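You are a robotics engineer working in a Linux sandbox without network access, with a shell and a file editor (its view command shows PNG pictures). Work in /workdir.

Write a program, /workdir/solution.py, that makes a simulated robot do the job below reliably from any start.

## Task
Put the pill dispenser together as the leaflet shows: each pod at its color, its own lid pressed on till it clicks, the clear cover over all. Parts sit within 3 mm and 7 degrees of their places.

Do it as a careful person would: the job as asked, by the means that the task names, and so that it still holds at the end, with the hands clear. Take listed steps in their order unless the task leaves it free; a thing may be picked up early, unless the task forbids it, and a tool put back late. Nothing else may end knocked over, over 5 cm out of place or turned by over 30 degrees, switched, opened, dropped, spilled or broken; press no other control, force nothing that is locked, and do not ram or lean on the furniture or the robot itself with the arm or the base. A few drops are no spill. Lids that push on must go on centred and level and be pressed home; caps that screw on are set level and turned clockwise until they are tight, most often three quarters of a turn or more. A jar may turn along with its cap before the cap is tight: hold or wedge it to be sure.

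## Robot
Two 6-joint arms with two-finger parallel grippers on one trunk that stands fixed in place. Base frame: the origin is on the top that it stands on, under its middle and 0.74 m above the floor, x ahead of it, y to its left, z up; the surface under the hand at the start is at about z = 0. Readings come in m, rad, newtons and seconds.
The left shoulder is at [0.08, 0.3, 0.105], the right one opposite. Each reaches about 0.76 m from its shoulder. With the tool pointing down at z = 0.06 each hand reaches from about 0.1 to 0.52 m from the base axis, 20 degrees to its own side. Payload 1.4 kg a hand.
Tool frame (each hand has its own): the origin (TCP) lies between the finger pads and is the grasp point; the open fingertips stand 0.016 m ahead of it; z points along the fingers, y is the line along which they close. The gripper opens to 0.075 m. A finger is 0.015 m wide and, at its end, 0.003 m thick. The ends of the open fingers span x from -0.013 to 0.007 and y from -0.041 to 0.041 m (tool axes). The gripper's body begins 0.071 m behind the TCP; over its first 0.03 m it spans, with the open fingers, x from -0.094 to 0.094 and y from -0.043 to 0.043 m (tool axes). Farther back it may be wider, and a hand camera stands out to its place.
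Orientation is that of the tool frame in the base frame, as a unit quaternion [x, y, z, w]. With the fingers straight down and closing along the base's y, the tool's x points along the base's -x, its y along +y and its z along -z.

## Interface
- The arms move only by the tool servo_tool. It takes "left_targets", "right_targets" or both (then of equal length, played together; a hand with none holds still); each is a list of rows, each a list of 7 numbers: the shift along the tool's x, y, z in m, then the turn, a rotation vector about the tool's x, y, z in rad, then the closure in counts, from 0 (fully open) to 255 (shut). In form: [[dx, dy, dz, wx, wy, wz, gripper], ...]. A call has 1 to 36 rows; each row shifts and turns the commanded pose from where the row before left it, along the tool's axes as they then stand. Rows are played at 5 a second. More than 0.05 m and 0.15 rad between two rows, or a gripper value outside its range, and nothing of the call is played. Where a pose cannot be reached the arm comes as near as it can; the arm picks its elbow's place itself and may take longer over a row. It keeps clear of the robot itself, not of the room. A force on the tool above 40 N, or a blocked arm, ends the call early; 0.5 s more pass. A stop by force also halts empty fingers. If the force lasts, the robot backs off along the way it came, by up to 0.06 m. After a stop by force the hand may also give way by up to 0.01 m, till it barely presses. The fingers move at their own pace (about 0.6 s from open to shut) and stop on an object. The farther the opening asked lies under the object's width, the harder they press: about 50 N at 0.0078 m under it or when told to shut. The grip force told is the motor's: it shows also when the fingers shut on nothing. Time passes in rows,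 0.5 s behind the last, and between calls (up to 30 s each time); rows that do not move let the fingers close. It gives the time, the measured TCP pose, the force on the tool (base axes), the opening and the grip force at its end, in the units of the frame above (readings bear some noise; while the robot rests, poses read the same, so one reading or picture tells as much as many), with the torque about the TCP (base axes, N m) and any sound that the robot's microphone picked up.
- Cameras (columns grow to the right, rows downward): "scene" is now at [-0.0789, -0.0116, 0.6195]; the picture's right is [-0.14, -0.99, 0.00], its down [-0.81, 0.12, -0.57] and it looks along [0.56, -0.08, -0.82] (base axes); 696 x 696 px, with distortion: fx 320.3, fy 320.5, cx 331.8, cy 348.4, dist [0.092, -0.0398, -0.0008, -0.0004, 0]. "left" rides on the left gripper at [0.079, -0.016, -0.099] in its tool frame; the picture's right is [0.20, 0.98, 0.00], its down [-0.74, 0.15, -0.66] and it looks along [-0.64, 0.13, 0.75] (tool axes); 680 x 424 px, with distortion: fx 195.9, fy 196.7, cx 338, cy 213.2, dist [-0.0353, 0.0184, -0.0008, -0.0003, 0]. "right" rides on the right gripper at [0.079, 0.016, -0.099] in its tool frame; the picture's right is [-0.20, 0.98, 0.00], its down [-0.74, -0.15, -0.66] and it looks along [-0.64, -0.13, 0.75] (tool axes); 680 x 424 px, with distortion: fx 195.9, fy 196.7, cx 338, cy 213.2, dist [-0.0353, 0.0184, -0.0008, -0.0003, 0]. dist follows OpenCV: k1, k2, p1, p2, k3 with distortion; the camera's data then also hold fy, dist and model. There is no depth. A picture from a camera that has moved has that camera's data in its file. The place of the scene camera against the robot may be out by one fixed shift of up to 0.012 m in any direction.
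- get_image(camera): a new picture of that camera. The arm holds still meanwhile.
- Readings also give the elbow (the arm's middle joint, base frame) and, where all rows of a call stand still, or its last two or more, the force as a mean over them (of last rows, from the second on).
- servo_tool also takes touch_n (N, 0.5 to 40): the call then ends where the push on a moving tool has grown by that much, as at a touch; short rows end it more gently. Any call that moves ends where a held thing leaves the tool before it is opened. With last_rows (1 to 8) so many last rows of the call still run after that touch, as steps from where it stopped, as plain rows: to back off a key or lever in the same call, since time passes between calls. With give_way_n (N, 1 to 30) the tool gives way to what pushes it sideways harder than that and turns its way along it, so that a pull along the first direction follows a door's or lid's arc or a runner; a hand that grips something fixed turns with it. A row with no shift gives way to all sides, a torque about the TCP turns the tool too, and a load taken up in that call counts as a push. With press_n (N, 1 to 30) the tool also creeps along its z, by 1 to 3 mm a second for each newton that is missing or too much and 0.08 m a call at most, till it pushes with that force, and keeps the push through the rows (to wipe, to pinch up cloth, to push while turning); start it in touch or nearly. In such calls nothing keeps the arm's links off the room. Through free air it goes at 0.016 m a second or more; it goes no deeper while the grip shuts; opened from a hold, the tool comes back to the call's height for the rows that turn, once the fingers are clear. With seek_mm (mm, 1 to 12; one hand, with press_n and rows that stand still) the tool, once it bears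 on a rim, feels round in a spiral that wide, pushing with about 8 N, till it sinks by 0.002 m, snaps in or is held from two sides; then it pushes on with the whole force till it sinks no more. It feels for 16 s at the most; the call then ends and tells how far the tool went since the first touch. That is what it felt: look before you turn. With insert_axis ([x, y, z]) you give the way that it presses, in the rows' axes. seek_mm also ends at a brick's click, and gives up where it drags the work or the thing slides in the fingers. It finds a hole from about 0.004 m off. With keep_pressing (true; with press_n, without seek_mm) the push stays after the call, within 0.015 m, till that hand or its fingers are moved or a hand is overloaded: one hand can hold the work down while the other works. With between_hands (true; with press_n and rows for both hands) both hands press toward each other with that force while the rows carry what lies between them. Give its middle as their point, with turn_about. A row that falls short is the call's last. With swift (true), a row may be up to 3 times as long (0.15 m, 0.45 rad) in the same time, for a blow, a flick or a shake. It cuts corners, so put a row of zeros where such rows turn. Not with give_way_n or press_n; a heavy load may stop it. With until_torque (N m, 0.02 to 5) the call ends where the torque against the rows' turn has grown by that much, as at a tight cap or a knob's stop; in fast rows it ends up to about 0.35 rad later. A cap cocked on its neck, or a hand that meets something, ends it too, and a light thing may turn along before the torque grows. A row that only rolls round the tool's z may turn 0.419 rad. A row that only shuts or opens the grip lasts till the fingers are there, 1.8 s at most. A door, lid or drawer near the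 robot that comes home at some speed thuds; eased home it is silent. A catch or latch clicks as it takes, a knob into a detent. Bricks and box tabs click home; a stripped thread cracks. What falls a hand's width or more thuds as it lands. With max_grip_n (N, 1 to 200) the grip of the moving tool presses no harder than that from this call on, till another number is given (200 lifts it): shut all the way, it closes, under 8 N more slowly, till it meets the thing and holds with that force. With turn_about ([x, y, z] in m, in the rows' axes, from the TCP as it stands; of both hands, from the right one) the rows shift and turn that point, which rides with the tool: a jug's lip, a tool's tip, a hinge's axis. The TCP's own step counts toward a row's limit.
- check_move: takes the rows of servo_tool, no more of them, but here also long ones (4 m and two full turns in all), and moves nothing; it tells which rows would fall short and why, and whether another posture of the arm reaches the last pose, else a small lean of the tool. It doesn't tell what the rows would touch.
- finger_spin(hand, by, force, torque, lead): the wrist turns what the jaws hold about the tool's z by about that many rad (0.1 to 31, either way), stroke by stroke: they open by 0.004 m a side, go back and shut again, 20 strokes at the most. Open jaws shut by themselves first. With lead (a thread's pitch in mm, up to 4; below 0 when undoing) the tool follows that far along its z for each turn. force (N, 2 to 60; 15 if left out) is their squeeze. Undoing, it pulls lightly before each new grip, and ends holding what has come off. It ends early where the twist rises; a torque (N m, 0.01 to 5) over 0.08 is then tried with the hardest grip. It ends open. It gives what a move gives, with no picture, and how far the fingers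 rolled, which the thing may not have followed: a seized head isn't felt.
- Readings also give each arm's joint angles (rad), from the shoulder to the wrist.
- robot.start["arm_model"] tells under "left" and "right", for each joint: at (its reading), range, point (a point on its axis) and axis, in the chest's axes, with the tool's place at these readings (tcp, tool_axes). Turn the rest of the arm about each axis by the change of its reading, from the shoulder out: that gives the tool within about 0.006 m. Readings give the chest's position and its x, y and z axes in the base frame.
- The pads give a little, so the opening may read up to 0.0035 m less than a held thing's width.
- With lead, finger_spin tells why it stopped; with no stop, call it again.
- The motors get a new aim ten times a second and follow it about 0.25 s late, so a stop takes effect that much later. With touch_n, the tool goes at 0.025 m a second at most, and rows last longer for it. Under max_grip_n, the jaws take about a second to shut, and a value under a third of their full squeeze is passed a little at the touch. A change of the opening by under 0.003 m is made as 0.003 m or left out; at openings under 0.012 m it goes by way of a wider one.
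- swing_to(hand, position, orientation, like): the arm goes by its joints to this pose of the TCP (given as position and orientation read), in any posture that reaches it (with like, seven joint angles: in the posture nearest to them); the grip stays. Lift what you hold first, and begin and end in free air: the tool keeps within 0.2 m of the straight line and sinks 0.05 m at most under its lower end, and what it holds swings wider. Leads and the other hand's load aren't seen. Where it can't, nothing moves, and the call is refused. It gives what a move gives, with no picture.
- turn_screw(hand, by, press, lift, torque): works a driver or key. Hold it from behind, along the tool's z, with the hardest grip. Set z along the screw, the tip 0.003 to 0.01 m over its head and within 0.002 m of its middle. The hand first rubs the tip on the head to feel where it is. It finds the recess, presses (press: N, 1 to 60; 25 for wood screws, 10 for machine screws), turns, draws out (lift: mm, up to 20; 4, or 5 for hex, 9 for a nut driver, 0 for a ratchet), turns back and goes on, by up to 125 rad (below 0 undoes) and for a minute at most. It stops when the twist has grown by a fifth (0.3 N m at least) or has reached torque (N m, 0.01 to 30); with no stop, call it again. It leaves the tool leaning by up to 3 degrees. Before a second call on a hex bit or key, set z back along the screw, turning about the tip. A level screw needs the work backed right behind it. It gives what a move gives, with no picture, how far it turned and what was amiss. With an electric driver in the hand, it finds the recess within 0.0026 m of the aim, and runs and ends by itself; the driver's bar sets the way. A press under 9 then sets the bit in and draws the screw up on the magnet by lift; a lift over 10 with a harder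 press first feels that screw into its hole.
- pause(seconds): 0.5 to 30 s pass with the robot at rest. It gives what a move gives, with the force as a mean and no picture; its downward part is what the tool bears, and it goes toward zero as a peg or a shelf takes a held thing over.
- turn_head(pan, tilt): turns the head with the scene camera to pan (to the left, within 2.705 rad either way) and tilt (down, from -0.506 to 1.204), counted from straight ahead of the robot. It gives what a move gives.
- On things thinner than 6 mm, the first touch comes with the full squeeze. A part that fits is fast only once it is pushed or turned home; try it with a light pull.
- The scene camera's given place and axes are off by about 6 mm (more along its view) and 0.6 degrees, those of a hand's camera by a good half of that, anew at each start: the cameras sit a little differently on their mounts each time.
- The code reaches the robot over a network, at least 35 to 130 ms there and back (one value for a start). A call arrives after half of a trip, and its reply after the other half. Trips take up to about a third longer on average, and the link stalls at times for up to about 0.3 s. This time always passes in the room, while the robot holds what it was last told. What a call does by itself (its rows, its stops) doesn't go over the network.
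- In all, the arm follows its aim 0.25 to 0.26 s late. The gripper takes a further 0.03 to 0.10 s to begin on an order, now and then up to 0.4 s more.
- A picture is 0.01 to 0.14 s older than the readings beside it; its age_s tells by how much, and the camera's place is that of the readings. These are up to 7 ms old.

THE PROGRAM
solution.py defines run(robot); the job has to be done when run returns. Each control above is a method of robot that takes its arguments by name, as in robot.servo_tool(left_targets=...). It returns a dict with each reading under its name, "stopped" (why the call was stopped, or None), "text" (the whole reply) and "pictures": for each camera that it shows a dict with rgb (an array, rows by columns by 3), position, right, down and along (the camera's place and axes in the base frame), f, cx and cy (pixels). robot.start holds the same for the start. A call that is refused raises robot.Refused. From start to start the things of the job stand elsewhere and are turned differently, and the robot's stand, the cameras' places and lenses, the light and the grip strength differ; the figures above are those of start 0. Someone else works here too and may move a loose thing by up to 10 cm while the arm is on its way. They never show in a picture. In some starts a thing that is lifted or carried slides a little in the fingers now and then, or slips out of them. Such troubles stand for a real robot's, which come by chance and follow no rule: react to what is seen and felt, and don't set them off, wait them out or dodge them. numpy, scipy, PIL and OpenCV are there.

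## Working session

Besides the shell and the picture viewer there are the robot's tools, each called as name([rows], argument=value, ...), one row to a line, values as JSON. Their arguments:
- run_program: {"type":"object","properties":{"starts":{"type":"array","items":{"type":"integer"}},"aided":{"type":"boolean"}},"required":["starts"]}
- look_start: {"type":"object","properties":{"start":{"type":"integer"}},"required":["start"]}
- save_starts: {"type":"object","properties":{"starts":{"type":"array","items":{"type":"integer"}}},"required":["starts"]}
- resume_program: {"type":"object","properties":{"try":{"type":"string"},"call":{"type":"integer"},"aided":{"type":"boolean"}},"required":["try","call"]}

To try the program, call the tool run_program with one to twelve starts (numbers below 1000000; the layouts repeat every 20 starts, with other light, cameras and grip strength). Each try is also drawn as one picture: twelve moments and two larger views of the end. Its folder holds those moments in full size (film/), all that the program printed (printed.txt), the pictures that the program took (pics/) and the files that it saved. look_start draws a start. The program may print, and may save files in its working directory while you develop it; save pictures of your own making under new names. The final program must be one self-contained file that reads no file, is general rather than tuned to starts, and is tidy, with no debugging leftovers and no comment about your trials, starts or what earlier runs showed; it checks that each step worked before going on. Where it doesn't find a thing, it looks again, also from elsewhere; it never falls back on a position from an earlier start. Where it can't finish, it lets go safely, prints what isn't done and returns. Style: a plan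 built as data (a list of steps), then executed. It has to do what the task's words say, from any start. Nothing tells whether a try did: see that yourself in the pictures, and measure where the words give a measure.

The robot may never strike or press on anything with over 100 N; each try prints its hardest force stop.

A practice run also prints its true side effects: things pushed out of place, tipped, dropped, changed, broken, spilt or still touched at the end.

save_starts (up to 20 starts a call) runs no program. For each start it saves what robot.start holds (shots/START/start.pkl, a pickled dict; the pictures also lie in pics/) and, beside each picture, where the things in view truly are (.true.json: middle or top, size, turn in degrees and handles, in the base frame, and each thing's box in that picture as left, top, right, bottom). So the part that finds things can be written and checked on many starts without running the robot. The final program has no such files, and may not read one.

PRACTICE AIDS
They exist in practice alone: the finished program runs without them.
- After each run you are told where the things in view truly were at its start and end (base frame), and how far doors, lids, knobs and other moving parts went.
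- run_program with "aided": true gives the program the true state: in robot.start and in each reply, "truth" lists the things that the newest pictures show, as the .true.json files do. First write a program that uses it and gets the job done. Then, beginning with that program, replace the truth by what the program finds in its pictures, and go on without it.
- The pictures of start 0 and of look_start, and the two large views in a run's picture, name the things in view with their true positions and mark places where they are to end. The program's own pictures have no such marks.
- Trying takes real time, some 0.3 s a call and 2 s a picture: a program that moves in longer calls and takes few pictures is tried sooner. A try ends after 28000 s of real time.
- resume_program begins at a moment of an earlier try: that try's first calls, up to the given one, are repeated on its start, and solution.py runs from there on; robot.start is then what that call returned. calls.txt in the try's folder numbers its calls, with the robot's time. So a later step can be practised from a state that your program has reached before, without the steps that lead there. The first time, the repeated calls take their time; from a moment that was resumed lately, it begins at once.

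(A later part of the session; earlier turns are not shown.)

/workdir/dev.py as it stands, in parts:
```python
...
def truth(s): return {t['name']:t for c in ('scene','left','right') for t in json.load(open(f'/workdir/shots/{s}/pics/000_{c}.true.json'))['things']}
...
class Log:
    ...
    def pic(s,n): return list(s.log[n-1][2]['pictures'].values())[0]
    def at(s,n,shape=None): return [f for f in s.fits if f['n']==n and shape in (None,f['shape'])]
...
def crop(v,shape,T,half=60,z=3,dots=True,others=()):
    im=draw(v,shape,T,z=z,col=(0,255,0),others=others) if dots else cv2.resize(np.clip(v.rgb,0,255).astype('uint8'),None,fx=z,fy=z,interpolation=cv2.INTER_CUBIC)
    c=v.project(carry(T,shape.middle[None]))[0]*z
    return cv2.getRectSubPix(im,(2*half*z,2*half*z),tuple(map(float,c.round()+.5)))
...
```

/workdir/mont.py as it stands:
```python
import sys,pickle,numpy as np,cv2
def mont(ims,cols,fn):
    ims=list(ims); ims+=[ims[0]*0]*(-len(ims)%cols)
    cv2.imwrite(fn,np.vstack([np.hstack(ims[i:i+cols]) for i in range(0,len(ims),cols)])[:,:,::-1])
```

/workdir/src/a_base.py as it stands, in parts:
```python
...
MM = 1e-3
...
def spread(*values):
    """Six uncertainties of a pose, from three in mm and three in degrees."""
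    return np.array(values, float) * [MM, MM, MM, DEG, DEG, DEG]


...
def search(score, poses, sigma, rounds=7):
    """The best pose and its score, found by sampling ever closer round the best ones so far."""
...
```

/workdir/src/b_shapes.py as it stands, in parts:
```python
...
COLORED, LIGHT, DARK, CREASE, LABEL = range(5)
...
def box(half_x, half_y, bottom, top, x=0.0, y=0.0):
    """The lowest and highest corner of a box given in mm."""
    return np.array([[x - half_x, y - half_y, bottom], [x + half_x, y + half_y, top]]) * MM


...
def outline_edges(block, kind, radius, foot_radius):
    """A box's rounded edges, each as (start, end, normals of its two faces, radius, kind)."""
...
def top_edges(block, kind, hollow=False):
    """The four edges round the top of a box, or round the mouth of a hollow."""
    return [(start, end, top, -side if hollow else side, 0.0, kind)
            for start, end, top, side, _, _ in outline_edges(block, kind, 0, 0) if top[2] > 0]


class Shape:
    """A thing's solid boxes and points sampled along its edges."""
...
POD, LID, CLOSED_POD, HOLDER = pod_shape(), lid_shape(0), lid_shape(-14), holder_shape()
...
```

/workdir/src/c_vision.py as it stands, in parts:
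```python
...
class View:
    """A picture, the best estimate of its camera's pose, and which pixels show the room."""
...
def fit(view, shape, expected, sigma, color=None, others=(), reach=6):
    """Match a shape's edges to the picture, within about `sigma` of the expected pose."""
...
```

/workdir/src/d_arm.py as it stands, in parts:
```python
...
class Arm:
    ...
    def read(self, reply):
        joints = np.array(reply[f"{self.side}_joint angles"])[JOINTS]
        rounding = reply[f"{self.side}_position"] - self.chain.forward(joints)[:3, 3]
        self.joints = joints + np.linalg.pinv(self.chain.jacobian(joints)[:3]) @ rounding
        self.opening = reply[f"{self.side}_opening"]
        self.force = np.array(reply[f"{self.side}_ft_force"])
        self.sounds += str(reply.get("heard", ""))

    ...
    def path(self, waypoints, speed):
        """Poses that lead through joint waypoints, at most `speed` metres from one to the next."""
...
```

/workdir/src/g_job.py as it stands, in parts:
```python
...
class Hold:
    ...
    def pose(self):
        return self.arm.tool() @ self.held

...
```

run_program(starts=[12,13,15,16,17,18,19,28], aided=true)

```text
start 12: the program ran to its end; ended at 1173 s after 844 calls; force stops 1, the hardest at 46 N; side effects: none; picture: runs/017_start12/film.png
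truly, at the start (base frame, m): red pill pod middle [0.317, 0.242, 0.014], turned 177.0 degrees; orange pill pod middle [0.176, 0.076, 0.014], turned 165.0 degrees; yellow pill pod middle [0.407, 0.282, 0.014], turned -11.0 degrees; green pill pod middle [0.26, 0.288, 0.013], turned -4.0 degrees; teal pill pod middle [0.423, 0.132, 0.014], turned -108.0 degrees; blue pill pod middle [0.218, 0.176, 0.014], turned -86.0 degrees; purple pill pod middle [0.346, 0.11, 0.014], turned -176.0 degrees; dispenser cover middle [0.426, -0.048, 0.02], turned -82.0 degrees; red pod lid middle [0.275, -0.354, 0.005], turned 161.0 degrees; orange pod lid middle [0.455, -0.23, 0.005], turned -77.0 degrees; yellow pod lid middle [0.366, -0.243, 0.005], turned -88.0 degrees; green pod lid middle [0.476, -0.315, 0.005], turned 4.0 degrees; teal pod lid middle [0.286, -0.283, 0.005], turned 75.0 degrees; blue pod lid middle [0.402, -0.309, 0.005], turned 119.0 degrees; purple pod lid middle [0.339, -0.377, 0.005], turned -87.0 degrees; pill pod board middle [0.341, -0.059, -0.003], turned -82.0 degrees
truly, at the end (base frame, m): red pill pod middle [0.293, 0.04, 0.026], turned 99.0 degrees; orange pill pod middle [0.298, 0.006, 0.026], turned 98.0 degrees; yellow pill pod middle [0.302, -0.029, 0.026], turned -83.0 degrees; green pill pod middle [0.325, -0.324, 0.015], turned 158.0 degrees; teal pill pod middle [0.312, -0.098, 0.026], turned -82.0 degrees; blue pill pod middle [0.317, -0.133, 0.026], turned -82.0 degrees; purple pill pod middle [0.321, -0.166, 0.026], turned -82.0 degrees; dispenser cover middle [0.426, -0.048, 0.02], turned -82.0 degrees; red pod lid middle [0.293, 0.04, 0.039], turned -82.0 degrees; orange pod lid middle [0.298, 0.006, 0.039], turned -82.0 degrees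; yellow pod lid middle [0.302, -0.029, 0.039], turned -83.0 degrees; green pod lid middle [0.318, -0.335, 0.015], turned -33.0 degrees; teal pod lid middle [0.312, -0.098, 0.039], turned -81.0 degrees; blue pod lid middle [0.317, -0.133, 0.039], turned -82.0 degrees; purple pod lid middle [0.321, -0.166, 0.039], turned -82.0 degrees; coral towel middle [0.372, -0.595, 0.015], its own corners [[0.316, -0.489, 0.0], [0.293, -0.6, 0.0], [0.289, -0.721, 0.001], [0.35, -0.503, 0.036]], 29% lying open
green lid: it does not go onto its seat
green lid: the green pod is not on its seat
green pod: it is no longer where it was
green pod: it is no longer where it was
green pod: it is no longer where it was
green pod: it is no longer where it was
green pod: it is no longer where it was
green pod: it is no longer where it was
green pod: it is no longer where it was
Not done: put the green pod at its color (it could not be seated)
Not done: press the green lid on (a step that it builds on is not done)
Not done: put the cover over all (a step that it builds on is not done)

start 13: the program ran to its end; ended at 616 s after 437 calls; force stops 0; side effects: none; picture: runs/017_start13/film.png
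truly, at the start (base frame, m): red pill pod middle [0.316, 0.251, 0.019], turned -8.0 degrees; orange pill pod middle [0.215, 0.175, 0.019], turned -84.0 degrees; yellow pill pod middle [0.362, 0.309, 0.019], turned -154.0 degrees; green pill pod middle [0.235, 0.311, 0.019], turned -81.0 degrees; teal pill pod middle [0.392, 0.209, 0.019], turned -73.0 degrees; blue pill pod middle [0.031, 0.103, 0.013], turned -150.0 degrees; purple pill pod middle [0.304, 0.192, 0.019], turned -77.0 degrees; dispenser cover middle [0.432, 0.008, 0.025], turned 119.0 degrees; red pod lid middle [0.306, -0.242, 0.011], turned -49.0 degrees; orange pod lid middle [0.462, -0.154, 0.011], turned -74.0 degrees; yellow pod lid middle [0.355, -0.186, 0.011], turned -171.0 degrees; green pod lid middle [0.465, -0.232, 0.011], turned -1.0 degrees; teal pod lid middle [0.238, -0.149, 0.011], turned -152.0 degrees; blue pod lid middle [0.386, -0.235, 0.011], turned -76.0 degrees; purple pod lid middle [0.344, -0.334, 0.011], turned -164.0 degrees; coral towel middle [0.399, -0.523, 0.021], its own corners [[0.338, -0.42, 0.005], [0.32, -0.533, 0.006], [0.323, -0.654, 0.007], [0.373, -0.432, 0.042]], 29% lying open
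truly, at the end (base frame, m): red pill pod middle [0.284, 0.107, 0.031], turned -79.0 degrees; orange pill pod middle [0.291, 0.072, 0.031], turned -79.0 degrees; yellow pill pod middle [0.298, 0.037, 0.031], turned 101.0 degrees; green pill pod middle [0.304, 0.004, 0.031], turned -79.0 degrees; teal pill pod middle [0.311, -0.031, 0.031], turned -79.0 degrees; blue pill pod middle [0.318, -0.065, 0.031], turned -79.0 degrees; purple pill pod middle [0.324, -0.099, 0.031], turned -79.0 degrees; dispenser cover middle [0.304, 0.002, 0.037], turned 101.0 degrees; red pod lid middle [0.284, 0.107, 0.045], turned -78.0 degrees; orange pod lid middle [0.291, 0.072, 0.045], turned -79.0 degrees; yellow pod lid middle [0.298, 0.037, 0.045], turned -79.0 degrees; green pod lid middle [0.304, 0.004, 0.045], turned -79.0 degrees; teal pod lid middle [0.311, -0.031, 0.045], turned -79.0 degrees; blue pod lid middle [0.318, -0.065, 0.045], turned -79.0 degrees; purple pod lid middle [0.324, -0.099, 0.045], turned -79.0 degrees; coral towel middle [0.399, -0.523, 0.021], its own corners [[0.338, -0.42, 0.005], [0.32, -0.533, 0.006], [0.323, -0.654, 0.007], [0.373, -0.432, 0.042]], 29% lying open
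The pill dispenser is assembled.

start 15: the program ran to its end; ended at 754 s after 657 calls; force stops 0; side effects: none; picture: runs/017_start15/film.png
truly, at the start (base frame, m): red pill pod middle [0.291, 0.162, 0.016], turned -86.0 degrees; orange pill pod middle [0.129, 0.058, 0.014], turned 153.0 degrees; yellow pill pod middle [0.359, 0.21, 0.016], turned 151.0 degrees; green pill pod middle [0.272, 0.268, 0.015], turned 102.0 degrees; teal pill pod middle [0.381, 0.097, 0.016], turned -84.0 degrees; blue pill pod middle [0.065, 0.117, 0.01], turned -141.0 degrees; purple pill pod middle [0.291, 0.097, 0.016], turned -88.0 degrees; dispenser cover middle [0.357, -0.084, 0.022], turned -79.0 degrees; red pod lid middle [0.203, -0.338, 0.008], turned -93.0 degrees; orange pod lid middle [0.347, -0.271, 0.008], turned -12.0 degrees; yellow pod lid middle [0.293, -0.273, 0.008], turned -96.0 degrees; green pod lid middle [0.352, -0.35, 0.008], turned 30.0 degrees; teal pod lid middle [0.121, -0.184, 0.005], turned -121.0 degrees; blue pod lid middle [0.293, -0.338, 0.008], turned -87.0 degrees; purple pod lid middle [0.248, -0.403, 0.008], turned -95.0 degrees; pill dispenser leaflet middle [0.559, -0.118, 0.129], turned -90.0 degrees
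truly, at the end (base frame, m): red pill pod middle [0.257, 0.016, 0.028], turned -90.0 degrees; orange pill pod middle [0.257, -0.017, 0.028], turned -90.0 degrees; yellow pill pod middle [0.257, -0.053, 0.028], turned 91.0 degrees; green pill pod middle [0.257, -0.088, 0.028], turned 90.0 degrees; teal pill pod middle [0.258, -0.123, 0.028], turned -90.0 degrees; blue pill pod middle [0.258, -0.157, 0.028], turned -90.0 degrees; purple pill pod middle [0.257, -0.191, 0.028], turned -90.0 degrees; dispenser cover middle [0.257, -0.089, 0.034], turned -90.0 degrees; red pod lid middle [0.257, 0.016, 0.042], turned -90.0 degrees; orange pod lid middle [0.257, -0.017, 0.042], turned -90.0 degrees; yellow pod lid middle [0.257, -0.053, 0.042], turned -90.0 degrees; green pod lid middle [0.257, -0.088, 0.042], turned -90.0 degrees; teal pod lid middle [0.258, -0.123, 0.042], turned -90.0 degrees; blue pod lid middle [0.258, -0.157, 0.042], turned -89.0 degrees; purple pod lid middle [0.257, -0.191, 0.042], turned -90.0 degrees; coral towel middle [0.252, -0.623, 0.018], its own corners [[0.211, -0.51, 0.002], [0.173, -0.618, 0.003], [0.153, -0.737, 0.004], [0.243, -0.529, 0.039]], 29% lying open
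The pill dispenser is assembled.

start 16: the program ran to its end; ended at 704 s after 552 calls; force stops 0; side effects: none; picture: runs/017_start16/film.png
truly, at the start (base frame, m): red pill pod middle [0.293, 0.102, 0.014], turned 126.0 degrees; orange pill pod middle [0.227, 0.016, 0.014], turned -79.0 degrees; yellow pill pod middle [0.355, 0.163, 0.014], turned -18.0 degrees; green pill pod middle [0.227, 0.21, 0.012], turned -38.0 degrees; teal pill pod middle [0.415, 0.073, 0.014], turned -71.0 degrees; blue pill pod middle [0.192, 0.122, 0.014], turned 16.0 degrees; purple pill pod middle [0.328, 0.052, 0.014], turned -75.0 degrees; dispenser cover middle [0.43, -0.089, 0.02], turned -71.0 degrees; red pod lid middle [0.338, -0.392, 0.005], turned -80.0 degrees; orange pod lid middle [0.519, -0.265, 0.005], turned -39.0 degrees; yellow pod lid middle [0.396, -0.328, 0.005], turned 91.0 degrees; green pod lid middle [0.513, -0.351, 0.005], turned -75.0 degrees; teal pod lid middle [0.261, -0.266, 0.005], turned -76.0 degrees; blue pod lid middle [0.426, -0.371, 0.005], turned -74.0 degrees; purple pod lid middle [0.397, -0.445, 0.005], turned -82.0 degrees; pill pod holder middle [0.33, -0.137, 0.01], turned -77.0 degrees
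truly, at the end (base frame, m): red pill pod middle [0.313, -0.034, 0.026], turned 103.0 degrees; orange pill pod middle [0.32, -0.067, 0.026], turned -77.0 degrees; yellow pill pod middle [0.328, -0.101, 0.026], turned -78.0 degrees; green pill pod middle [0.336, -0.135, 0.026], turned -77.0 degrees; teal pill pod middle [0.343, -0.169, 0.026], turned -77.0 degrees; blue pill pod middle [0.351, -0.202, 0.026], turned 103.0 degrees; purple pill pod middle [0.359, -0.237, 0.026], turned -77.0 degrees; dispenser cover middle [0.336, -0.137, 0.032], turned -77.0 degrees; red pod lid middle [0.313, -0.034, 0.039], turned -77.0 degrees; orange pod lid middle [0.32, -0.067, 0.039], turned -77.0 degrees; yellow pod lid middle [0.328, -0.101, 0.039], turned -77.0 degrees; green pod lid middle [0.336, -0.135, 0.039], turned -77.0 degrees; teal pod lid middle [0.343, -0.169, 0.039], turned -77.0 degrees; blue pod lid middle [0.351, -0.202, 0.039], turned -77.0 degrees; purple pod lid middle [0.359, -0.237, 0.039], turned -77.0 degrees; pill pod holder middle [0.33, -0.136, 0.01], turned -77.0 degrees
purple lid: it does not go onto its seat
The pill dispenser is assembled.

start 17: the program ran to its end; ended at 650 s after 500 calls; force stops 0; side effects: none; picture: runs/017_start17/film.png
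truly, at the start (base frame, m): red pill pod middle [0.356, 0.247, 0.017], turned 138.0 degrees; orange pill pod middle [0.203, 0.105, 0.017], turned -124.0 degrees; yellow pill pod middle [0.419, 0.298, 0.017], turned 54.0 degrees; green pill pod middle [0.266, 0.281, 0.017], turned -79.0 degrees; teal pill pod middle [0.427, 0.184, 0.017], turned -71.0 degrees; blue pill pod middle [0.175, 0.187, 0.016], turned -98.0 degrees; purple pill pod middle [0.339, 0.164, 0.017], turned -75.0 degrees; dispenser cover middle [0.464, 0.003, 0.023], turned -77.0 degrees; red pod lid middle [0.369, -0.285, 0.009], turned 149.0 degrees; orange pod lid middle [0.51, -0.176, 0.009], turned -72.0 degrees; yellow pod lid middle [0.444, -0.178, 0.009], turned -176.0 degrees; green pod lid middle [0.541, -0.236, 0.009], turned 180.0 degrees; teal pod lid middle [0.261, -0.216, 0.007], turned -121.0 degrees; blue pod lid middle [0.464, -0.25, 0.009], turned -6.0 degrees; purple pod lid middle [0.408, -0.333, 0.009], turned -82.0 degrees; coral towel middle [0.46, -0.547, 0.019], its own corners [[0.396, -0.446, 0.003], [0.382, -0.559, 0.004], [0.389, -0.68, 0.005], [0.431, -0.457, 0.04]], 29% lying open
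truly, at the end (base frame, m): red pill pod middle [0.324, 0.078, 0.029], turned 102.0 degrees; orange pill pod middle [0.331, 0.044, 0.029], turned -77.0 degrees; yellow pill pod middle [0.339, 0.01, 0.029], turned -77.0 degrees; green pill pod middle [0.347, -0.023, 0.029], turned -77.0 degrees; teal pill pod middle [0.354, -0.058, 0.029], turned -77.0 degrees; blue pill pod middle [0.362, -0.091, 0.029], turned -77.0 degrees; purple pill pod middle [0.37, -0.125, 0.029], turned -77.0 degrees; dispenser cover middle [0.347, -0.024, 0.035], turned -78.0 degrees; red pod lid middle [0.324, 0.078, 0.043], turned -78.0 degrees; orange pod lid middle [0.331, 0.044, 0.043], turned -77.0 degrees; yellow pod lid middle [0.339, 0.01, 0.043], turned -76.0 degrees; green pod lid middle [0.347, -0.023, 0.043], turned -78.0 degrees; teal pod lid middle [0.354, -0.058, 0.043], turned -77.0 degrees; blue pod lid middle [0.362, -0.091, 0.043], turned -77.0 degrees; purple pod lid middle [0.37, -0.125, 0.043], turned -77.0 degrees; coral towel middle [0.46, -0.547, 0.019], its own corners [[0.396, -0.446, 0.003], [0.382, -0.559, 0.004], [0.389, -0.68, 0.005], [0.431, -0.457, 0.04]], 29% lying open
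The pill dispenser is assembled.

start 18: the program ran to its end; ended at 641 s after 475 calls; force stops 0; side effects: none; picture: runs/017_start18/film.png
truly, at the start (base frame, m): red pill pod middle [0.334, 0.206, 0.01], turned -82.0 degrees; orange pill pod middle [0.202, 0.134, 0.01], turned 174.0 degrees; yellow pill pod middle [0.442, 0.22, 0.01], turned 137.0 degrees; green pill pod middle [0.3, 0.291, 0.01], turned 89.0 degrees; teal pill pod middle [0.428, 0.148, 0.01], turned -80.0 degrees; blue pill pod middle [0.239, 0.231, 0.01], turned -176.0 degrees; purple pill pod middle [0.339, 0.141, 0.01], turned -84.0 degrees; dispenser cover middle [0.453, -0.024, 0.016], turned -84.0 degrees; red pod lid middle [0.282, -0.3, 0.002], turned -89.0 degrees; orange pod lid middle [0.457, -0.221, 0.002], turned -81.0 degrees; yellow pod lid middle [0.377, -0.237, 0.002], turned 36.0 degrees; green pod lid middle [0.468, -0.317, 0.002], turned -21.0 degrees; teal pod lid middle [0.223, -0.183, 0.002], turned -53.0 degrees; blue pod lid middle [0.399, -0.319, 0.002], turned 164.0 degrees; purple pod lid middle [0.355, -0.382, 0.002], turned -77.0 degrees; pill pod board middle [0.353, -0.044, -0.007], turned -86.0 degrees
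truly, at the end (base frame, m): red pill pod middle [0.31, 0.057, 0.022], turned -86.0 degrees; orange pill pod middle [0.312, 0.023, 0.022], turned 95.0 degrees; yellow pill pod middle [0.315, -0.011, 0.022], turned 94.0 degrees; green pill pod middle [0.317, -0.046, 0.022], turned 94.0 degrees; teal pill pod middle [0.321, -0.082, 0.022], turned -86.0 degrees; blue pill pod middle [0.324, -0.116, 0.022], turned 94.0 degrees; purple pill pod middle [0.327, -0.151, 0.022], turned -85.0 degrees; dispenser cover middle [0.318, -0.045, 0.028], turned -85.0 degrees; red pod lid middle [0.31, 0.057, 0.036], turned -86.0 degrees; orange pod lid middle [0.312, 0.023, 0.036], turned -85.0 degrees; yellow pod lid middle [0.315, -0.011, 0.036], turned -86.0 degrees; green pod lid middle [0.317, -0.046, 0.036], turned -86.0 degrees; teal pod lid middle [0.321, -0.082, 0.036], turned -86.0 degrees; blue pod lid middle [0.324, -0.116, 0.036], turned -86.0 degrees; purple pod lid middle [0.327, -0.151, 0.036], turned -85.0 degrees; coral towel middle [0.352, -0.58, 0.012], its own corners [[0.303, -0.471, -0.004], [0.272, -0.581, -0.003], [0.261, -0.701, -0.002], [0.336, -0.487, 0.033]], 29% lying open
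The pill dispenser is assembled.

start 19: the program ran to its end; ended at 719 s after 529 calls; force stops 0; side effects: none; picture: runs/017_start19/film.png
truly, at the start (base frame, m): red pill pod middle [0.283, 0.252, 0.013], turned -78.0 degrees; orange pill pod middle [0.168, 0.104, 0.013], turned 32.0 degrees; yellow pill pod middle [0.375, 0.254, 0.013], turned 20.0 degrees; green pill pod middle [0.23, 0.31, 0.013], turned -84.0 degrees; teal pill pod middle [0.382, 0.201, 0.013], turned -76.0 degrees; blue pill pod middle [0.167, 0.266, 0.013], turned 156.0 degrees; purple pill pod middle [0.311, 0.174, 0.013], turned 59.0 degrees; dispenser cover middle [0.403, 0.017, 0.019], turned -82.0 degrees; red pod lid middle [0.263, -0.289, 0.005], turned 3.0 degrees; orange pod lid middle [0.434, -0.166, 0.005], turned -77.0 degrees; yellow pod lid middle [0.324, -0.172, 0.005], turned -17.0 degrees; green pod lid middle [0.452, -0.278, 0.005], turned -166.0 degrees; teal pod lid middle [0.178, -0.192, 0.002], turned -150.0 degrees; blue pod lid middle [0.381, -0.24, 0.005], turned 136.0 degrees; purple pod lid middle [0.319, -0.314, 0.005], turned -87.0 degrees; pill dispenser leaflet middle [0.574, 0.121, 0.126], turned -80.0 degrees
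truly, at the end (base frame, m): red pill pod middle [0.27, 0.103, 0.025], turned -82.0 degrees; orange pill pod middle [0.274, 0.068, 0.025], turned 98.0 degrees; yellow pill pod middle [0.279, 0.035, 0.025], turned -82.0 degrees; green pill pod middle [0.284, 0.0, 0.025], turned -82.0 degrees; teal pill pod middle [0.289, -0.034, 0.025], turned -82.0 degrees; blue pill pod middle [0.294, -0.069, 0.025], turned -82.0 degrees; purple pill pod middle [0.299, -0.104, 0.025], turned 98.0 degrees; dispenser cover middle [0.285, -0.001, 0.031], turned -82.0 degrees; red pod lid middle [0.27, 0.103, 0.039], turned -82.0 degrees; orange pod lid middle [0.274, 0.068, 0.039], turned -82.0 degrees; yellow pod lid middle [0.279, 0.035, 0.039], turned -82.0 degrees; green pod lid middle [0.284, 0.0, 0.039], turned -82.0 degrees; teal pod lid middle [0.289, -0.034, 0.039], turned -82.0 degrees; blue pod lid middle [0.294, -0.069, 0.039], turned -82.0 degrees; purple pod lid middle [0.299, -0.104, 0.039], turned -81.0 degrees; coral towel middle [0.353, -0.531, 0.015], its own corners [[0.297, -0.425, -0.001], [0.274, -0.537, -0.001], [0.271, -0.658, 0.0], [0.331, -0.439, 0.036]], 29% lying open
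The pill dispenser is assembled.

start 28: the program ran to its end; ended at 1646 s after 1115 calls; force stops 3, the hardest at 74 N; side effects: none; picture: runs/017_start28/film.png
truly, at the start (base frame, m): red pill pod middle [0.309, 0.571, 0.016], turned 88.0 degrees; orange pill pod middle [0.169, 0.405, 0.016], turned 157.0 degrees; yellow pill pod middle [0.403, 0.548, 0.016], turned 173.0 degrees; green pill pod middle [0.238, 0.592, 0.016], turned 68.0 degrees; teal pill pod middle [0.389, 0.483, 0.016], turned -146.0 degrees; blue pill pod middle [0.004, 0.481, 0.01], turned -164.0 degrees; purple pill pod middle [0.307, 0.481, 0.016], turned -148.0 degrees; dispenser cover middle [0.429, 0.262, 0.022], turned 84.0 degrees; red pod lid middle [0.243, 0.02, 0.008], turned -89.0 degrees; orange pod lid middle [0.397, 0.074, 0.008], turned -47.0 degrees; yellow pod lid middle [0.309, 0.099, 0.008], turned -120.0 degrees; green pod lid middle [0.419, -0.008, 0.008], turned 173.0 degrees; teal pod lid middle [0.193, 0.075, 0.008], turned 2.0 degrees; blue pod lid middle [0.321, 0.012, 0.008], turned -71.0 degrees; purple pod lid middle [0.292, -0.042, 0.008], turned -91.0 degrees; coral towel middle [0.309, -0.262, 0.018], its own corners [[0.262, -0.151, 0.002], [0.23, -0.261, 0.003], [0.218, -0.382, 0.004], [0.295, -0.169, 0.039]], 29% lying open
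truly, at the end (base frame, m): red pill pod middle [0.263, 0.409, 0.028], turned 109.0 degrees; orange pill pod middle [0.166, 0.622, 0.016], turned -86.0 degrees; yellow pill pod middle [0.286, 0.344, 0.028], turned 109.0 degrees; green pill pod middle [0.297, 0.31, 0.028], turned -71.0 degrees; teal pill pod middle [0.197, 0.182, 0.016], turned -105.0 degrees; blue pill pod middle [0.32, 0.246, 0.028], turned -71.0 degrees; purple pill pod middle [0.331, 0.213, 0.028], turned 109.0 degrees; dispenser cover middle [0.43, 0.262, 0.022], turned 84.0 degrees; red pod lid middle [0.263, 0.409, 0.042], turned -71.0 degrees; orange pod lid middle [0.171, 0.635, 0.014], turned 96.0 degrees; yellow pod lid middle [0.286, 0.344, 0.042], turned -71.0 degrees; green pod lid middle [0.297, 0.31, 0.042], turned -71.0 degrees; teal pod lid middle [0.197, 0.182, 0.03], turned -105.0 degrees; blue pod lid middle [0.32, 0.246, 0.042], turned -71.0 degrees; purple pod lid middle [0.331, 0.213, 0.042], turned -72.0 degrees; pill pod holder middle [0.292, 0.309, 0.012], turned -71.0 degrees
green pod: it has shifted in the fingers
orange lid: it does not go onto its seat
orange lid: the orange pod is not on its seat
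yellow lid: the fingers did not close on it squarely
yellow lid: the yellow pod is not on its seat
green lid: the holder is nowhere to be seen
green lid: the green pod is not on its seat
teal lid: the holder did not show where it was
teal lid: it has shifted in the fingers
orange pod: it is no longer where it was
orange pod: it is no longer where it was
orange pod: it is no longer where it was
orange pod: it is no longer where it was
orange pod: it is no longer where it was
orange pod: it is no longer where it was
orange pod: it is no longer where it was
orange pod: the fingers did not close on it squarely
orange pod: the fingers did not close on it squarely
Not done: put the orange pod at its color (it could not be seated)
Not done: press the orange lid on (a step that it builds on is not done)
Not done: put the cover over all (a step that it builds on is not done)
```

```bash
cd /workdir && cat > sh.sh <<'E'
#!/bin/bash
awk -v a=$2 -v b=$3 '{n=substr($1,2)+0; if(n>=a&&n<=b)print}' /workdir/runs/$1/notes.txt | grep -v -E " (${4:-XXX}) " | cut -c1-${W:-120}
E
chmod +x sh.sh; grep -n TROUBLE runs/017_start{12,16,28}/notes.txt | grep -v "no longer" | cut -c6-110; grep -h "plan green lid" runs/017_start12/notes.txt;  grep -h "plan orange lid" runs/017_start28/notes.txt; grep -h "plan purple lid" runs/017_start16/notes.txt
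```

```text
017_start12/notes.txt:302:#366 TROUBLE green lid it does not go onto its seat
017_start12/notes.txt:313:#397 TROUBLE green lid the green pod is not on its seat
017_start16/notes.txt:349:#471 TROUBLE purple lid it does not go onto its seat
017_start28/notes.txt:104:#166 TROUBLE green pod it has shifted in the fingers
017_start28/notes.txt:266:#369 TROUBLE orange lid it does not go onto its seat
017_start28/notes.txt:281:#399 TROUBLE orange lid the orange pod is not on its seat
017_start28/notes.txt:289:#414 TROUBLE yellow lid the fingers did not close on it squarely
017_start28/notes.txt:301:#445 TROUBLE yellow lid the yellow pod is not on its seat
017_start28/notes.txt:317:#470 TROUBLE green lid the holder is nowhere to be seen
017_start28/notes.txt:321:#484 TROUBLE green lid the green pod is not on its seat
017_start28/notes.txt:333:#504 TROUBLE teal lid the holder did not show where it was
017_start28/notes.txt:396:#571 TROUBLE teal lid it has shifted in the fingers
017_start28/notes.txt:657:#1095 TROUBLE orange pod the fingers did not close on it squarely
017_start28/notes.txt:664:#1114 TROUBLE orange pod the fingers did not close on it squarely
#289 plan green lid right 0 0.042 0.061 0 direct
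#295 plan green lid right 0 0.042 0.061 0 direct
#382 plan green lid right 0 0.042 0.061 0 <419.8 -230.0 -0.4 -0.0 0.0 94.2>
#291 plan orange lid left 0 0.042 0.061 0 direct
#295 plan orange lid left 0 0.042 0.061 0 direct
#384 plan orange lid left -0.15 0.042 0.061 0.15 <371.0 428.4 1.2 -0.0 0.0 108.0>
#404 plan purple lid right 0 0.042 0.061 0 direct
#408 plan purple lid right 0 0.042 0.061 0 direct
#482 plan purple lid right 0 0.042 0.061 0.00725 direct
```

```bash
cd /workdir && ./sh.sh 017_start12 299 330 holder; echo; ./sh.sh 017_start28 299 325 holder; echo; ./sh.sh 017_start16 412 440 holder
```

```text
#299 sight green lid 0.78 <493.0 -317.6 2.3 0.0 0.0 3.7> 
#300 at grasp <-0.2 0.7 -1.7 0.2 0.1 -0.6> [-1.4 1.0 2.2]
#301 gripped 41.2 <-0.4 0.0 -1.3 0.0 -0.1 -0.0>
#302 held 0.956 <-0.2 0.6 -0.1 0.0 -0.2 0.0> T[476, -315, 5] 4.0 0
#305 miss <-0.8 -1.8 21.8 -0.0 -0.6 0.7> T[305, -66, 56] -82.0 1
#307 miss <2.1 1.1 12.8 0.5 -0.4 0.2> T[308, -68, 47] -82.0 0
#309 miss <0.7 0.4 13.4 0.4 -0.5 0.5> T[307, -67, 48] -82.0 1
#310 press 2 [-1.2 -0.6 6.4] [0.8 -5.3 23.7] 
#311 miss <-0.8 0.5 9.1 0.6 0.7 0.1> T[307, -66, 44] -82.0 3
#314 miss <-1.4 -1.2 12.4 -0.1 0.3 0.2> T[306, -65, 47] -82.0 3
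#316 miss <-0.0 -0.1 12.9 -0.3 0.3 0.0> T[307, -66, 48] -82.0 3
#317 press 2 [-2.7 -0.1 6.1] [0.1 -4.7 22.7] 
#318 miss <-3.0 0.5 8.6 0.7 1.6 0.1> T[307, -63, 43] -82.0 6
#319 REPLY servo_tool None snap []
#321 miss <3.3 -1.3 12.9 -0.4 0.2 -0.2> T[307, -69, 48] -82.0 2
#323 miss <0.2 -0.3 13.7 -0.1 0.3 0.2> T[307, -66, 49] -82.0 2
#324 press 2 [-1.7 0.4 2.8] [1.9 -1.3 15.6] 
#325 press 8 [-2.6 -0.2 0.8] [0.4 -3.3 23.8] 
#326 press 11 [-2.3 -1.2 -2.5] [0.5 -3.9 24.5] 
#327 press 14 [-2.2 -2.2 -3.7] [-0.1 -4.5 29.8] 
#328 press 17 [-2.5 -2.3 -4.5] [1.5 -5.5 35.2] 
#329 DRIFT [0.0 0.8] 0.845
#329 miss <-3.8 1.5 2.4 -0.5 2.2 0.0> T[308, -62, 39] -82.0 0

#299 sight orange lid 0.782 <395.3 76.4 7.2 0.0 0.0 133.3> 
#300 at grasp <-0.1 -0.6 -2.5 0.2 -0.0 0.0> [0.7 0.2 2.7]
#301 gripped 41.2 <-0.1 0.0 -2.1 0.0 0.0 0.0>
#302 held 0.971 <-0.4 -0.4 -0.1 -0.0 -0.2 0.2> T[396, 73, 8] -47.0 0
#305 miss <-0.7 0.5 21.4 -0.1 -0.4 -0.1> T[279, 340, 59] -87.0 0
#307 miss <0.8 -0.2 13.5 0.1 -0.4 -0.8> T[278, 339, 51] -87.0 0
#308 press 2 [-1.7 -3.9 4.8] [0.3 -6.1 27.8] 
#309 miss <-1.1 -0.9 9.4 0.6 0.3 -0.1> T[278, 341, 47] -87.0 1
#312 miss <-1.4 1.2 14.0 0.1 0.3 -0.6> T[280, 341, 51] -87.0 1
#314 miss <-1.2 0.8 13.6 -0.0 0.4 -0.6> T[279, 341, 51] -87.0 1
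#316 miss <-0.4 -0.6 12.5 0.1 0.4 -0.6> T[278, 340, 50] -87.0 1
#317 press 2 [-2.9 -3.7 4.3] [-0.4 -7.5 31.3] 
#318 miss <-1.9 -0.7 9.6 1.1 0.7 -0.4> T[278, 341, 47] -87.0 2
#319 REPLY servo_tool None snap []
#321 miss <0.9 -0.7 12.6 0.5 0.3 -0.6> T[278, 339, 50] -87.0 1
#323 miss <-0.0 0.2 12.8 -0.1 0.3 -0.5> T[279, 340, 50] -87.0 1
#324 press 2 [-1.8 -0.7 2.6] [-0.6 -1.7 20.9] 
#325 press 5 [-2.6 -2.2 -0.0] [-1.8 -2.7 25.1] 

#412 sight purple lid 0.773 <398.4 -447.1 -0.8 0.0 0.0 98.1> 
#413 at grasp <-0.3 -0.0 0.2 -0.2 0.3 0.6> [-0.3 0.2 1.3]
#414 gripped 41 <0.6 -0.0 0.8 -0.0 -0.2 0.0>
#415 held 0.924 <-1.2 0.5 -0.1 -0.0 -0.3 0.3> T[397, -445, 5] -82.0 0
#418 miss <-1.6 0.1 19.5 -1.2 0.3 0.6> T[358, -238, 55] -76.0 1
#420 miss <2.1 -1.0 11.4 -0.1 0.3 -0.1> T[358, -242, 47] -77.0 0
#422 miss <0.9 0.1 12.7 0.3 0.3 -0.1> T[359, -240, 48] -77.0 0
#423 press 2 [-0.8 -2.6 6.2] [-0.6 -5.0 25.3] 
#424 miss <-0.1 -0.3 8.5 -0.3 1.0 -0.3> T[357, -240, 45] -77.0 1
#427 miss <0.2 0.1 12.9 0.7 0.5 -0.1> T[359, -240, 48] -77.0 1
#428 press 2 [-0.5 -2.3 6.6] [-0.6 -4.4 23.9] 
#429 miss <-0.2 -0.1 8.6 -0.1 1.0 -0.4> T[358, -239, 45] -77.0 1
#432 miss <0.8 -0.1 13.0 0.3 0.5 -0.2> T[358, -240, 48] -77.0 0
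#434 miss <-0.2 -0.1 12.8 0.6 0.4 -0.1> T[358, -239, 48] -77.0 1
#435 press 2 [-0.9 -3.6 6.1] [-1.2 -5.0 24.0] 
#436 miss <-0.5 -0.6 8.4 -0.2 1.2 -0.4> T[357, -239, 45] -77.0 1
#439 miss <0.5 0.6 12.7 0.4 0.5 -0.2> T[359, -240, 48] -77.0 1
```

```bash
cd /workdir && cat > n6.py <<'E'
import re,glob,sys,numpy as np,pickle,collections,os
np.set_printoptions(suppress=True,linewidth=200,precision=1)
def table(run):
    c=run+'/bias.pkl'
    if os.path.exists(c): return pickle.load(open(c,'rb'))
    st,log,_=pickle.load(open(run+'/log.pkl','rb')); cur={}; T=[]
    for _,_,o in log:
        cur={**cur,**{t['name']:t for t in o.get('truth',[])}}; T.append(cur)
    out=[]; d=None
    for l in open(run+'/notes.txt'):
        w=l.split()
        if len(w)<2 or w[0][0]!='#': continue
        n=int(w[0][1:])
        if w[1]=='plan' and w[2]!='cover': d=dict(run=run[5:],color=w[2],kind=w[3],side=w[4],pitch=float(w[5]),m=[],land=0,sights=[],held=None,press=[]); out.append(d)
        elif w[1]=='plan': d=None
        elif d is None: continue
        elif w[1]=='sight': d['sights'].append(n)
        elif w[1]=='held': d['held']=n
        elif w[1]=='press':
            d['land']+=float(w[2])<3; d['last']=n
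            d['press'].append((float(w[2]),*[float(x) for g in re.findall(r'\[(.*?)\]',l) for x in g.split()],'snap' in l))
        elif w[1]=='miss' and not d['land']: d['m'].append((n,np.array(re.search('<(.*)>',l)[1].split(),float)))
    res=[]
    for d in out:
        if not d['land']: continue
        nm=d['color']+(' pill pod' if d['kind']=='pod' else ' pod lid'); pn=d['color']+' pill pod'
        pod=T[min(d['last']+4,len(T)-1)][pn] if d['kind']=='pod' else T[d['m'][0][0]-1][pn]
        yaw=np.radians((pod['yaw']+180)%180-180); R=np.array([[np.cos(yaw),np.sin(yaw),0],[-np.sin(yaw),np.cos(yaw),0],[0,0,1]])
        seat=np.array(pod['centre'])+(0,0,0.0135*(d['kind']=='lid'))
        d['bias']=np.mean([e[:3]-R@(np.array(T[n-1][nm]['centre'])-seat)*1e3 for n,e in d['m']],0)
        p=list(log[d['m'][-1][0]-1][2]['pictures'].values())[0]; d['dir']=np.sign((R@p['along'])[0]); d['bias'][:2]*=d['dir']
        res.append(d)
    pickle.dump(res,open(c,'wb')); return res
if __name__=='__main__':
    D=[]
    for run in sorted(r for p in sys.argv[1:] for r in glob.glob('runs/'+p)):
        t=table(run); D+=t
        print(run[5:].ljust(12),' | '.join(' '.join('%s%4.1f/%4.1f%s'%(d['side'][0],d['bias'][0],d['bias'][2],'*' if d['land']>1 else ' ') for d in t if d['kind']==k) for k in('lid',)))
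    for k in('pod','lid'):
        for c in 'red orange yellow green teal blue purple'.split():
            b=np.array([d['bias'] for d in D if d['kind']==k and d['color']==c]); print(k,c,len(b),np.median(b,0),b.std(0))
E
python3 n6.py '015*' '017*'
```

```text
015_start10  r-0.2/ 0.8  l-3.1/ 2.5  r-1.9/ 3.3  r 0.1/ 1.6  l-1.0/ 2.2  r-0.4/ 1.3  r 1.0/ 0.3*
015_start11  r-1.5/ 3.1  r-0.8/ 3.4  r-1.2/ 3.3  r-0.6/ 3.5  r-0.6/ 1.5* r-1.5/ 2.8  r 0.7/ 0.9 
015_start14  r-0.5/ 2.3  r-0.5/ 3.0  l-1.2/ 1.2  r-0.1/ 2.5  r 0.3/ 1.4  r-0.8/ 1.4  r-0.7/ 1.9 
015_start4   r-0.5/ 1.8  r-1.8/ 3.2  r-1.0/ 3.3  r-0.7/ 2.5  r-0.6/ 1.5  r-0.7/ 2.5  r-1.2/ 1.5 
015_start6   r-0.6/ 1.9  r-1.1/ 3.8  r-0.0/ 3.2  l-1.8/ 2.7  r-1.0/ 1.7  r 0.2/ 2.0  r-0.9/ 2.0*
015_start7   r-2.2/ 3.2  r-1.5/ 2.4  r-1.8/ 3.4  r-2.2/ 3.3* r 0.2/ 0.6  r-0.7/ 2.6  r 0.2/ 0.9 
015_start8   l-0.7/ 3.4  l-1.5/ 4.2  l-1.0/ 3.1  l-0.6/ 1.9  l-0.3/ 1.5  l-2.3/ 3.4  l-2.7/ 4.4 
015_start9   r-1.4/ 2.1  l-2.8/ 3.2  r-1.3/ 2.0  r-1.3/ 1.5  l-2.0/ 2.5  r-0.8/ 1.0  r-1.5/ 2.1 
017_start12  r-1.3/ 4.0  r-0.8/ 2.7  r-1.0/ 3.7  r-1.4/ 5.2* r-1.0/ 2.7  r-1.7/ 2.2  r-1.6/ 3.2 
017_start13  r-2.3/ 2.5  r-2.3/ 3.0  r-2.2/ 3.3  l-1.6/ 4.3  r-0.3/ 1.8  r-0.6/ 1.3  r-0.3/ 2.0*
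017_start15  r-0.2/ 1.3  l-2.3/ 2.4  r-1.3/ 3.1  r-1.0/ 3.0  r-0.1/ 2.4  r-1.6/ 2.0  r-1.9/ 2.3*
017_start16  r-1.8/ 3.4* r-1.3/ 3.9* r-1.3/ 3.8  r-1.6/ 3.9  r-1.2/ 2.9  r-1.0/ 3.3  r-2.3/ 4.0* r 0.8/ 2.0*
017_start17  r-2.5/ 2.9  r-1.9/ 3.6  r-1.9/ 3.4  r-2.3/ 2.3  r 0.2/ 0.9  r-0.9/ 2.4  r-1.9/ 2.9 
017_start18  r-0.9/ 2.2  r-1.7/ 2.9  l-2.1/ 2.8  l-0.9/ 1.8  r 0.8/ 0.8  r-2.0/ 6.8* r-0.3/ 1.1 
017_start19  l-1.3/ 3.1  r-0.8/ 1.8  l-1.8/ 2.7  r-1.8/ 3.0  l-0.2/ 0.8  r-1.1/ 2.2  r 0.0/-0.1*
017_start28  l-1.4/ 2.9  l-2.5/ 4.0* l-0.6/ 1.6* l-1.6/ 2.4  l-0.2/ 1.7  l-2.1/ 3.5  l-0.6/ 2.1  l 0.1/ 1.4 
pod red 16 [-0.2  0.  -0. ] [0.5 0.5 0.7]
pod orange 16 [-0.6 -0.3  0.1] [0.5 0.6 0.8]
pod yellow 16 [-0.3 -0.1  0.3] [0.8 0.4 1. ]
pod green 18 [ 0.3  0.2 -0.4] [14.8 49.8  2.7]
pod teal 16 [-0.2 -0.2 -0.1] [1.  0.6 0.8]
pod blue 16 [ 0.1 -0.1 -0.3] [0.8 0.6 1.2]
pod purple 16 [ 0.8 -0.2 -0.6] [0.6 0.5 0.7]
lid red 16 [-1.3  0.4  2.7] [0.7 0.5 0.8]
lid orange 16 [-1.6  0.6  3.1] [0.8 0.8 0.6]
lid yellow 16 [-1.3  0.2  3.2] [0.6 1.  0.7]
lid green 16 [-1.1  0.1  2.6] [0.7 0.5 1. ]
lid teal 17 [-0.6  0.7  1.6] [0.7 0.9 0.7]
lid blue 16 [-0.9  0.1  2.2] [0.6 0.5 1.3]
lid purple 17 [-0.9  0.   2. ] [1.1 0.7 1.2]
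```

```bash
cd /workdir && cat > n7.py <<'E'
exec(open('/workdir/dev.py').read())
from n6 import table
print(truth(0)['red pod lid']['size'],truth(0)['red pill pod']['size'])
S=[]
for run in sorted(glob.glob('runs/015*')+glob.glob('runs/017*')):
    L=Log(run[5:])
    for d in table(run):
        if d['kind']=='lid' and abs(d['bias']).max()<6:
            F=[f for f in L.at(d['sights'][-1],'LID') if abs(f['sigma'][0]-.01)<1e-6]; f=max(F,key=lambda f:f['share']); h=L.at(d['held'],'LID')[0]
            S.append((d,f,L.pic(f['n']),h,L.pic(h['n'])))
pickle.dump(S,open('lids.pkl','wb')); print(len(S))
def vw(f,p):
    v=View(p,f['cam'],f['wb']); v.clear=np.unpackbits(f['clear'])[:v.clear.size].reshape(v.clear.shape).astype('float32'); return v
ims=[]
for d,f,p,h,q in (S[1],S[24],S[59]):
    ims+= [crop(vw(h,q),LID,h['pose'],48,5,dots=False),crop(vw(h,q),LID,h['pose'],48,5)]; print(d['bias'])
cv2.imwrite('/workdir/v/a.png',np.vstack([np.hstack(ims[0::2]),np.hstack(ims[1::2])])[...,::-1])
E
python3 n7.py
```

```text
[0.03, 0.042, 0.011] [0.03, 0.042, 0.028]
113
[-3.1 -0.3  2.5]
[-0.7  0.2  2.5]
[-1.4 -0.5  5.2]
```

View /workdir/v/a.png

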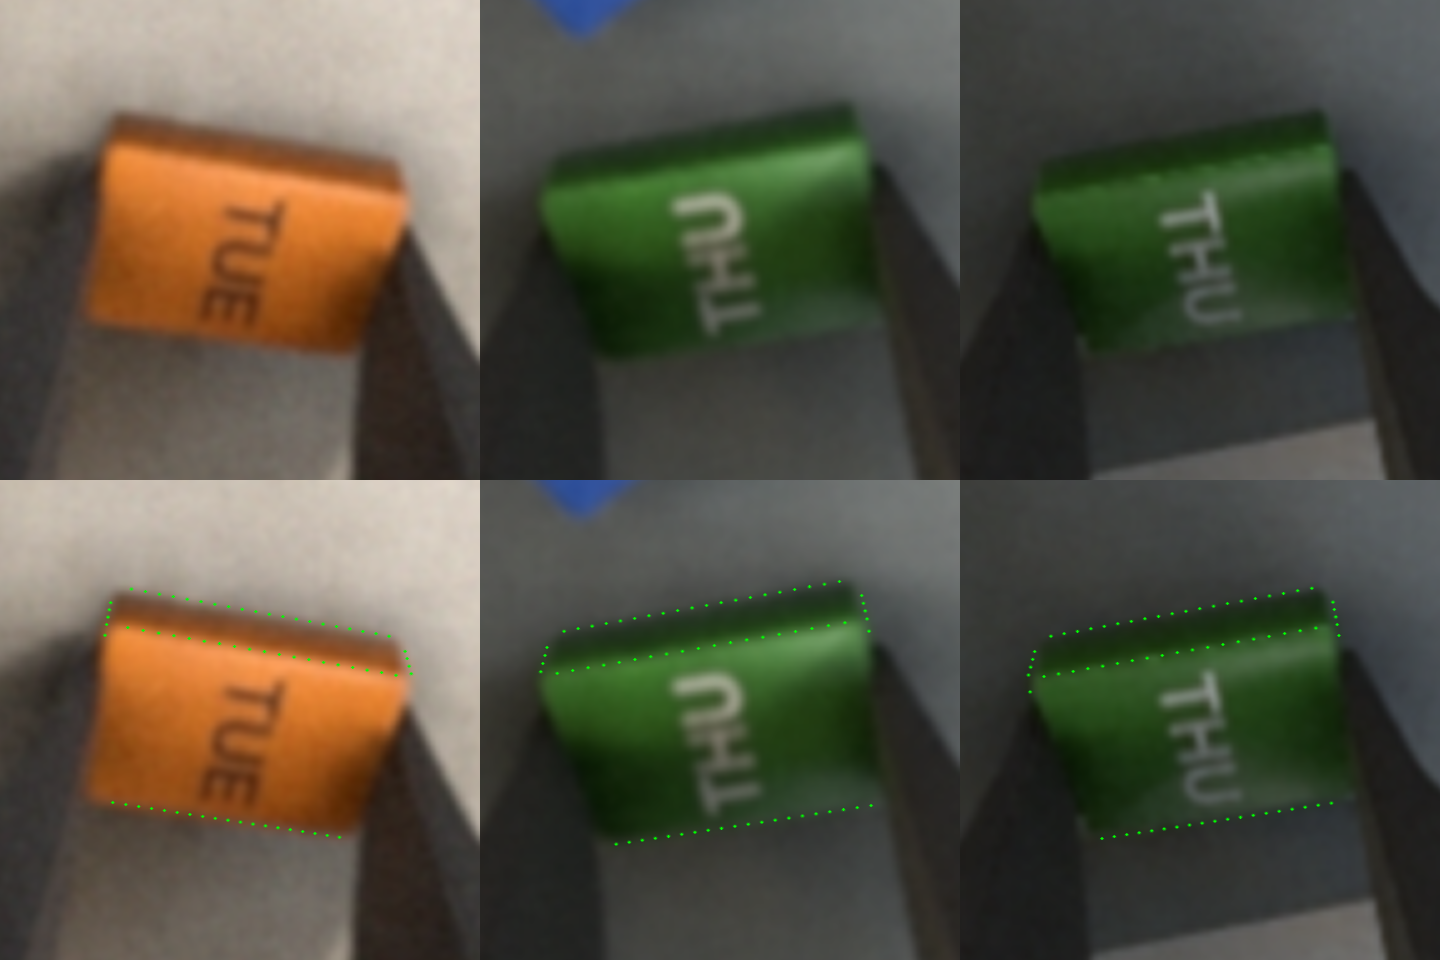

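```bash
cd /workdir && cat > n8.py <<'E'
exec(open('/workdir/dev.py').read())
S=pickle.load(open('lids.pkl','rb'))
def vw(f,p):
    v=View(p,f['cam'],f['wb']); v.clear=np.unpackbits(f['clear'])[:v.clear.size].reshape(v.clear.shape).astype('float32'); return v
V=[(d,f,vw(f,p),h,vw(h,q)) for d,f,p,h,q in S]
def mk(r,foot,cin,cz):
    body=box(15,21,0,11); return Shape([body],outline_edges(body,COLORED,r,foot)+(top_edges(box(15-cin,21-cin,0,11-cz),CREASE) if cin>=0 else []),2*MM)
def ev(sh):
    E={s:[] for s in (0.3,1,3)}; shares=[]
    for d,f,v,h,w in V:
        m=fit(v,sh,f['pose'],spread(10,10,6,.3,.3,15),d['color'],reach=3); shares.append(m.share)
        ex=pose(m.pose[:3,3]-f['pose'][:3,3])@h['expected']; dr=np.sign(w.camera[:3,2]@h['pose'][:3,0])
        for s in E:
            k=fit(w,sh,ex,spread(2,1,s,.2,.3,.5),d['color'],reach=3)
            E[s].append((inv(h['pose'])@k.pose)[:3,3]*1e3*(dr,dr,1)+d['bias'])
    return ' | '.join('%s %s'%(np.mean(e,0),np.std(e,0)) for e in E.values())+' %.2f'%np.mean(shares)
if __name__=='__main__':
  for a in ((1.5,.5,.3,.6),(1,.5,.3,.6),(.5,.5,.3,.6),(0,0,.3,.6),(.5,0,.3,.6),(.5,.5,.15,.15),(.5,.5,.3,1.1),(.5,.5,-1,0),(0,1,.3,.6)): print(a,ev(mk(*a)))
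E
python3 n8.py
```

```text
(1.5, 0.5, 0.3, 0.6) [-1.04  0.27  2.4 ] [0.86 0.77 0.97] | [-0.89  0.26  2.19] [0.79 0.75 0.86] | [-0.73  0.24  1.97] [0.77 0.75 0.81] 0.90
(1, 0.5, 0.3, 0.6) [-0.75  0.27  1.84] [0.84 0.76 0.99] | [-0.56  0.26  1.57] [0.78 0.75 0.85] | [-0.38  0.24  1.3 ] [0.77 0.74 0.81] 0.90
(0.5, 0.5, 0.3, 0.6) [-0.44  0.27  1.23] [0.84 0.78 0.98] | [-0.22  0.26  0.92] [0.77 0.75 0.85] | [0.01 0.24 0.59] [0.77 0.74 0.81] 0.90
(0, 0, 0.3, 0.6) [-0.08  0.29  0.62] [0.83 0.77 0.99] | [0.2  0.26 0.23] [0.79 0.75 0.86] | [ 0.48  0.23 -0.17] [0.8  0.73 0.84] 0.88
(0.5, 0, 0.3, 0.6) [-0.41  0.28  1.24] [0.84 0.77 0.98] | [-0.17  0.25  0.91] [0.79 0.75 0.86] | [0.07 0.23 0.56] [0.79 0.73 0.83] 0.88
(0.5, 0.5, 0.15, 0.15) [-0.53  0.29  1.33] [0.86 0.78 1.  ] | [-0.3   0.27  1.  ] [0.79 0.75 0.86] | [-0.04  0.25  0.63] [0.78 0.74 0.81] 0.89
(0.5, 0.5, 0.3, 1.1) [-0.39  0.25  1.31] [1.1  0.79 1.4 ] | [-0.19  0.23  1.03] [1.01 0.77 1.28] | [-0.02  0.22  0.77] [1.   0.76 1.26] 0.87
(0.5, 0.5, -1, 0) [0.25 0.24 0.53] [0.7  0.71 0.75] | [0.55 0.2  0.11] [0.67 0.7  0.68] | [ 0.93  0.17 -0.43] [0.75 0.69 0.79] 0.92
(0, 1, 0.3, 0.6) [-0.12  0.28  0.56] [0.84 0.77 0.98] | [0.12 0.26 0.21] [0.78 0.76 0.85] | [ 0.38  0.23 -0.18] [0.78 0.75 0.81] 0.91
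```

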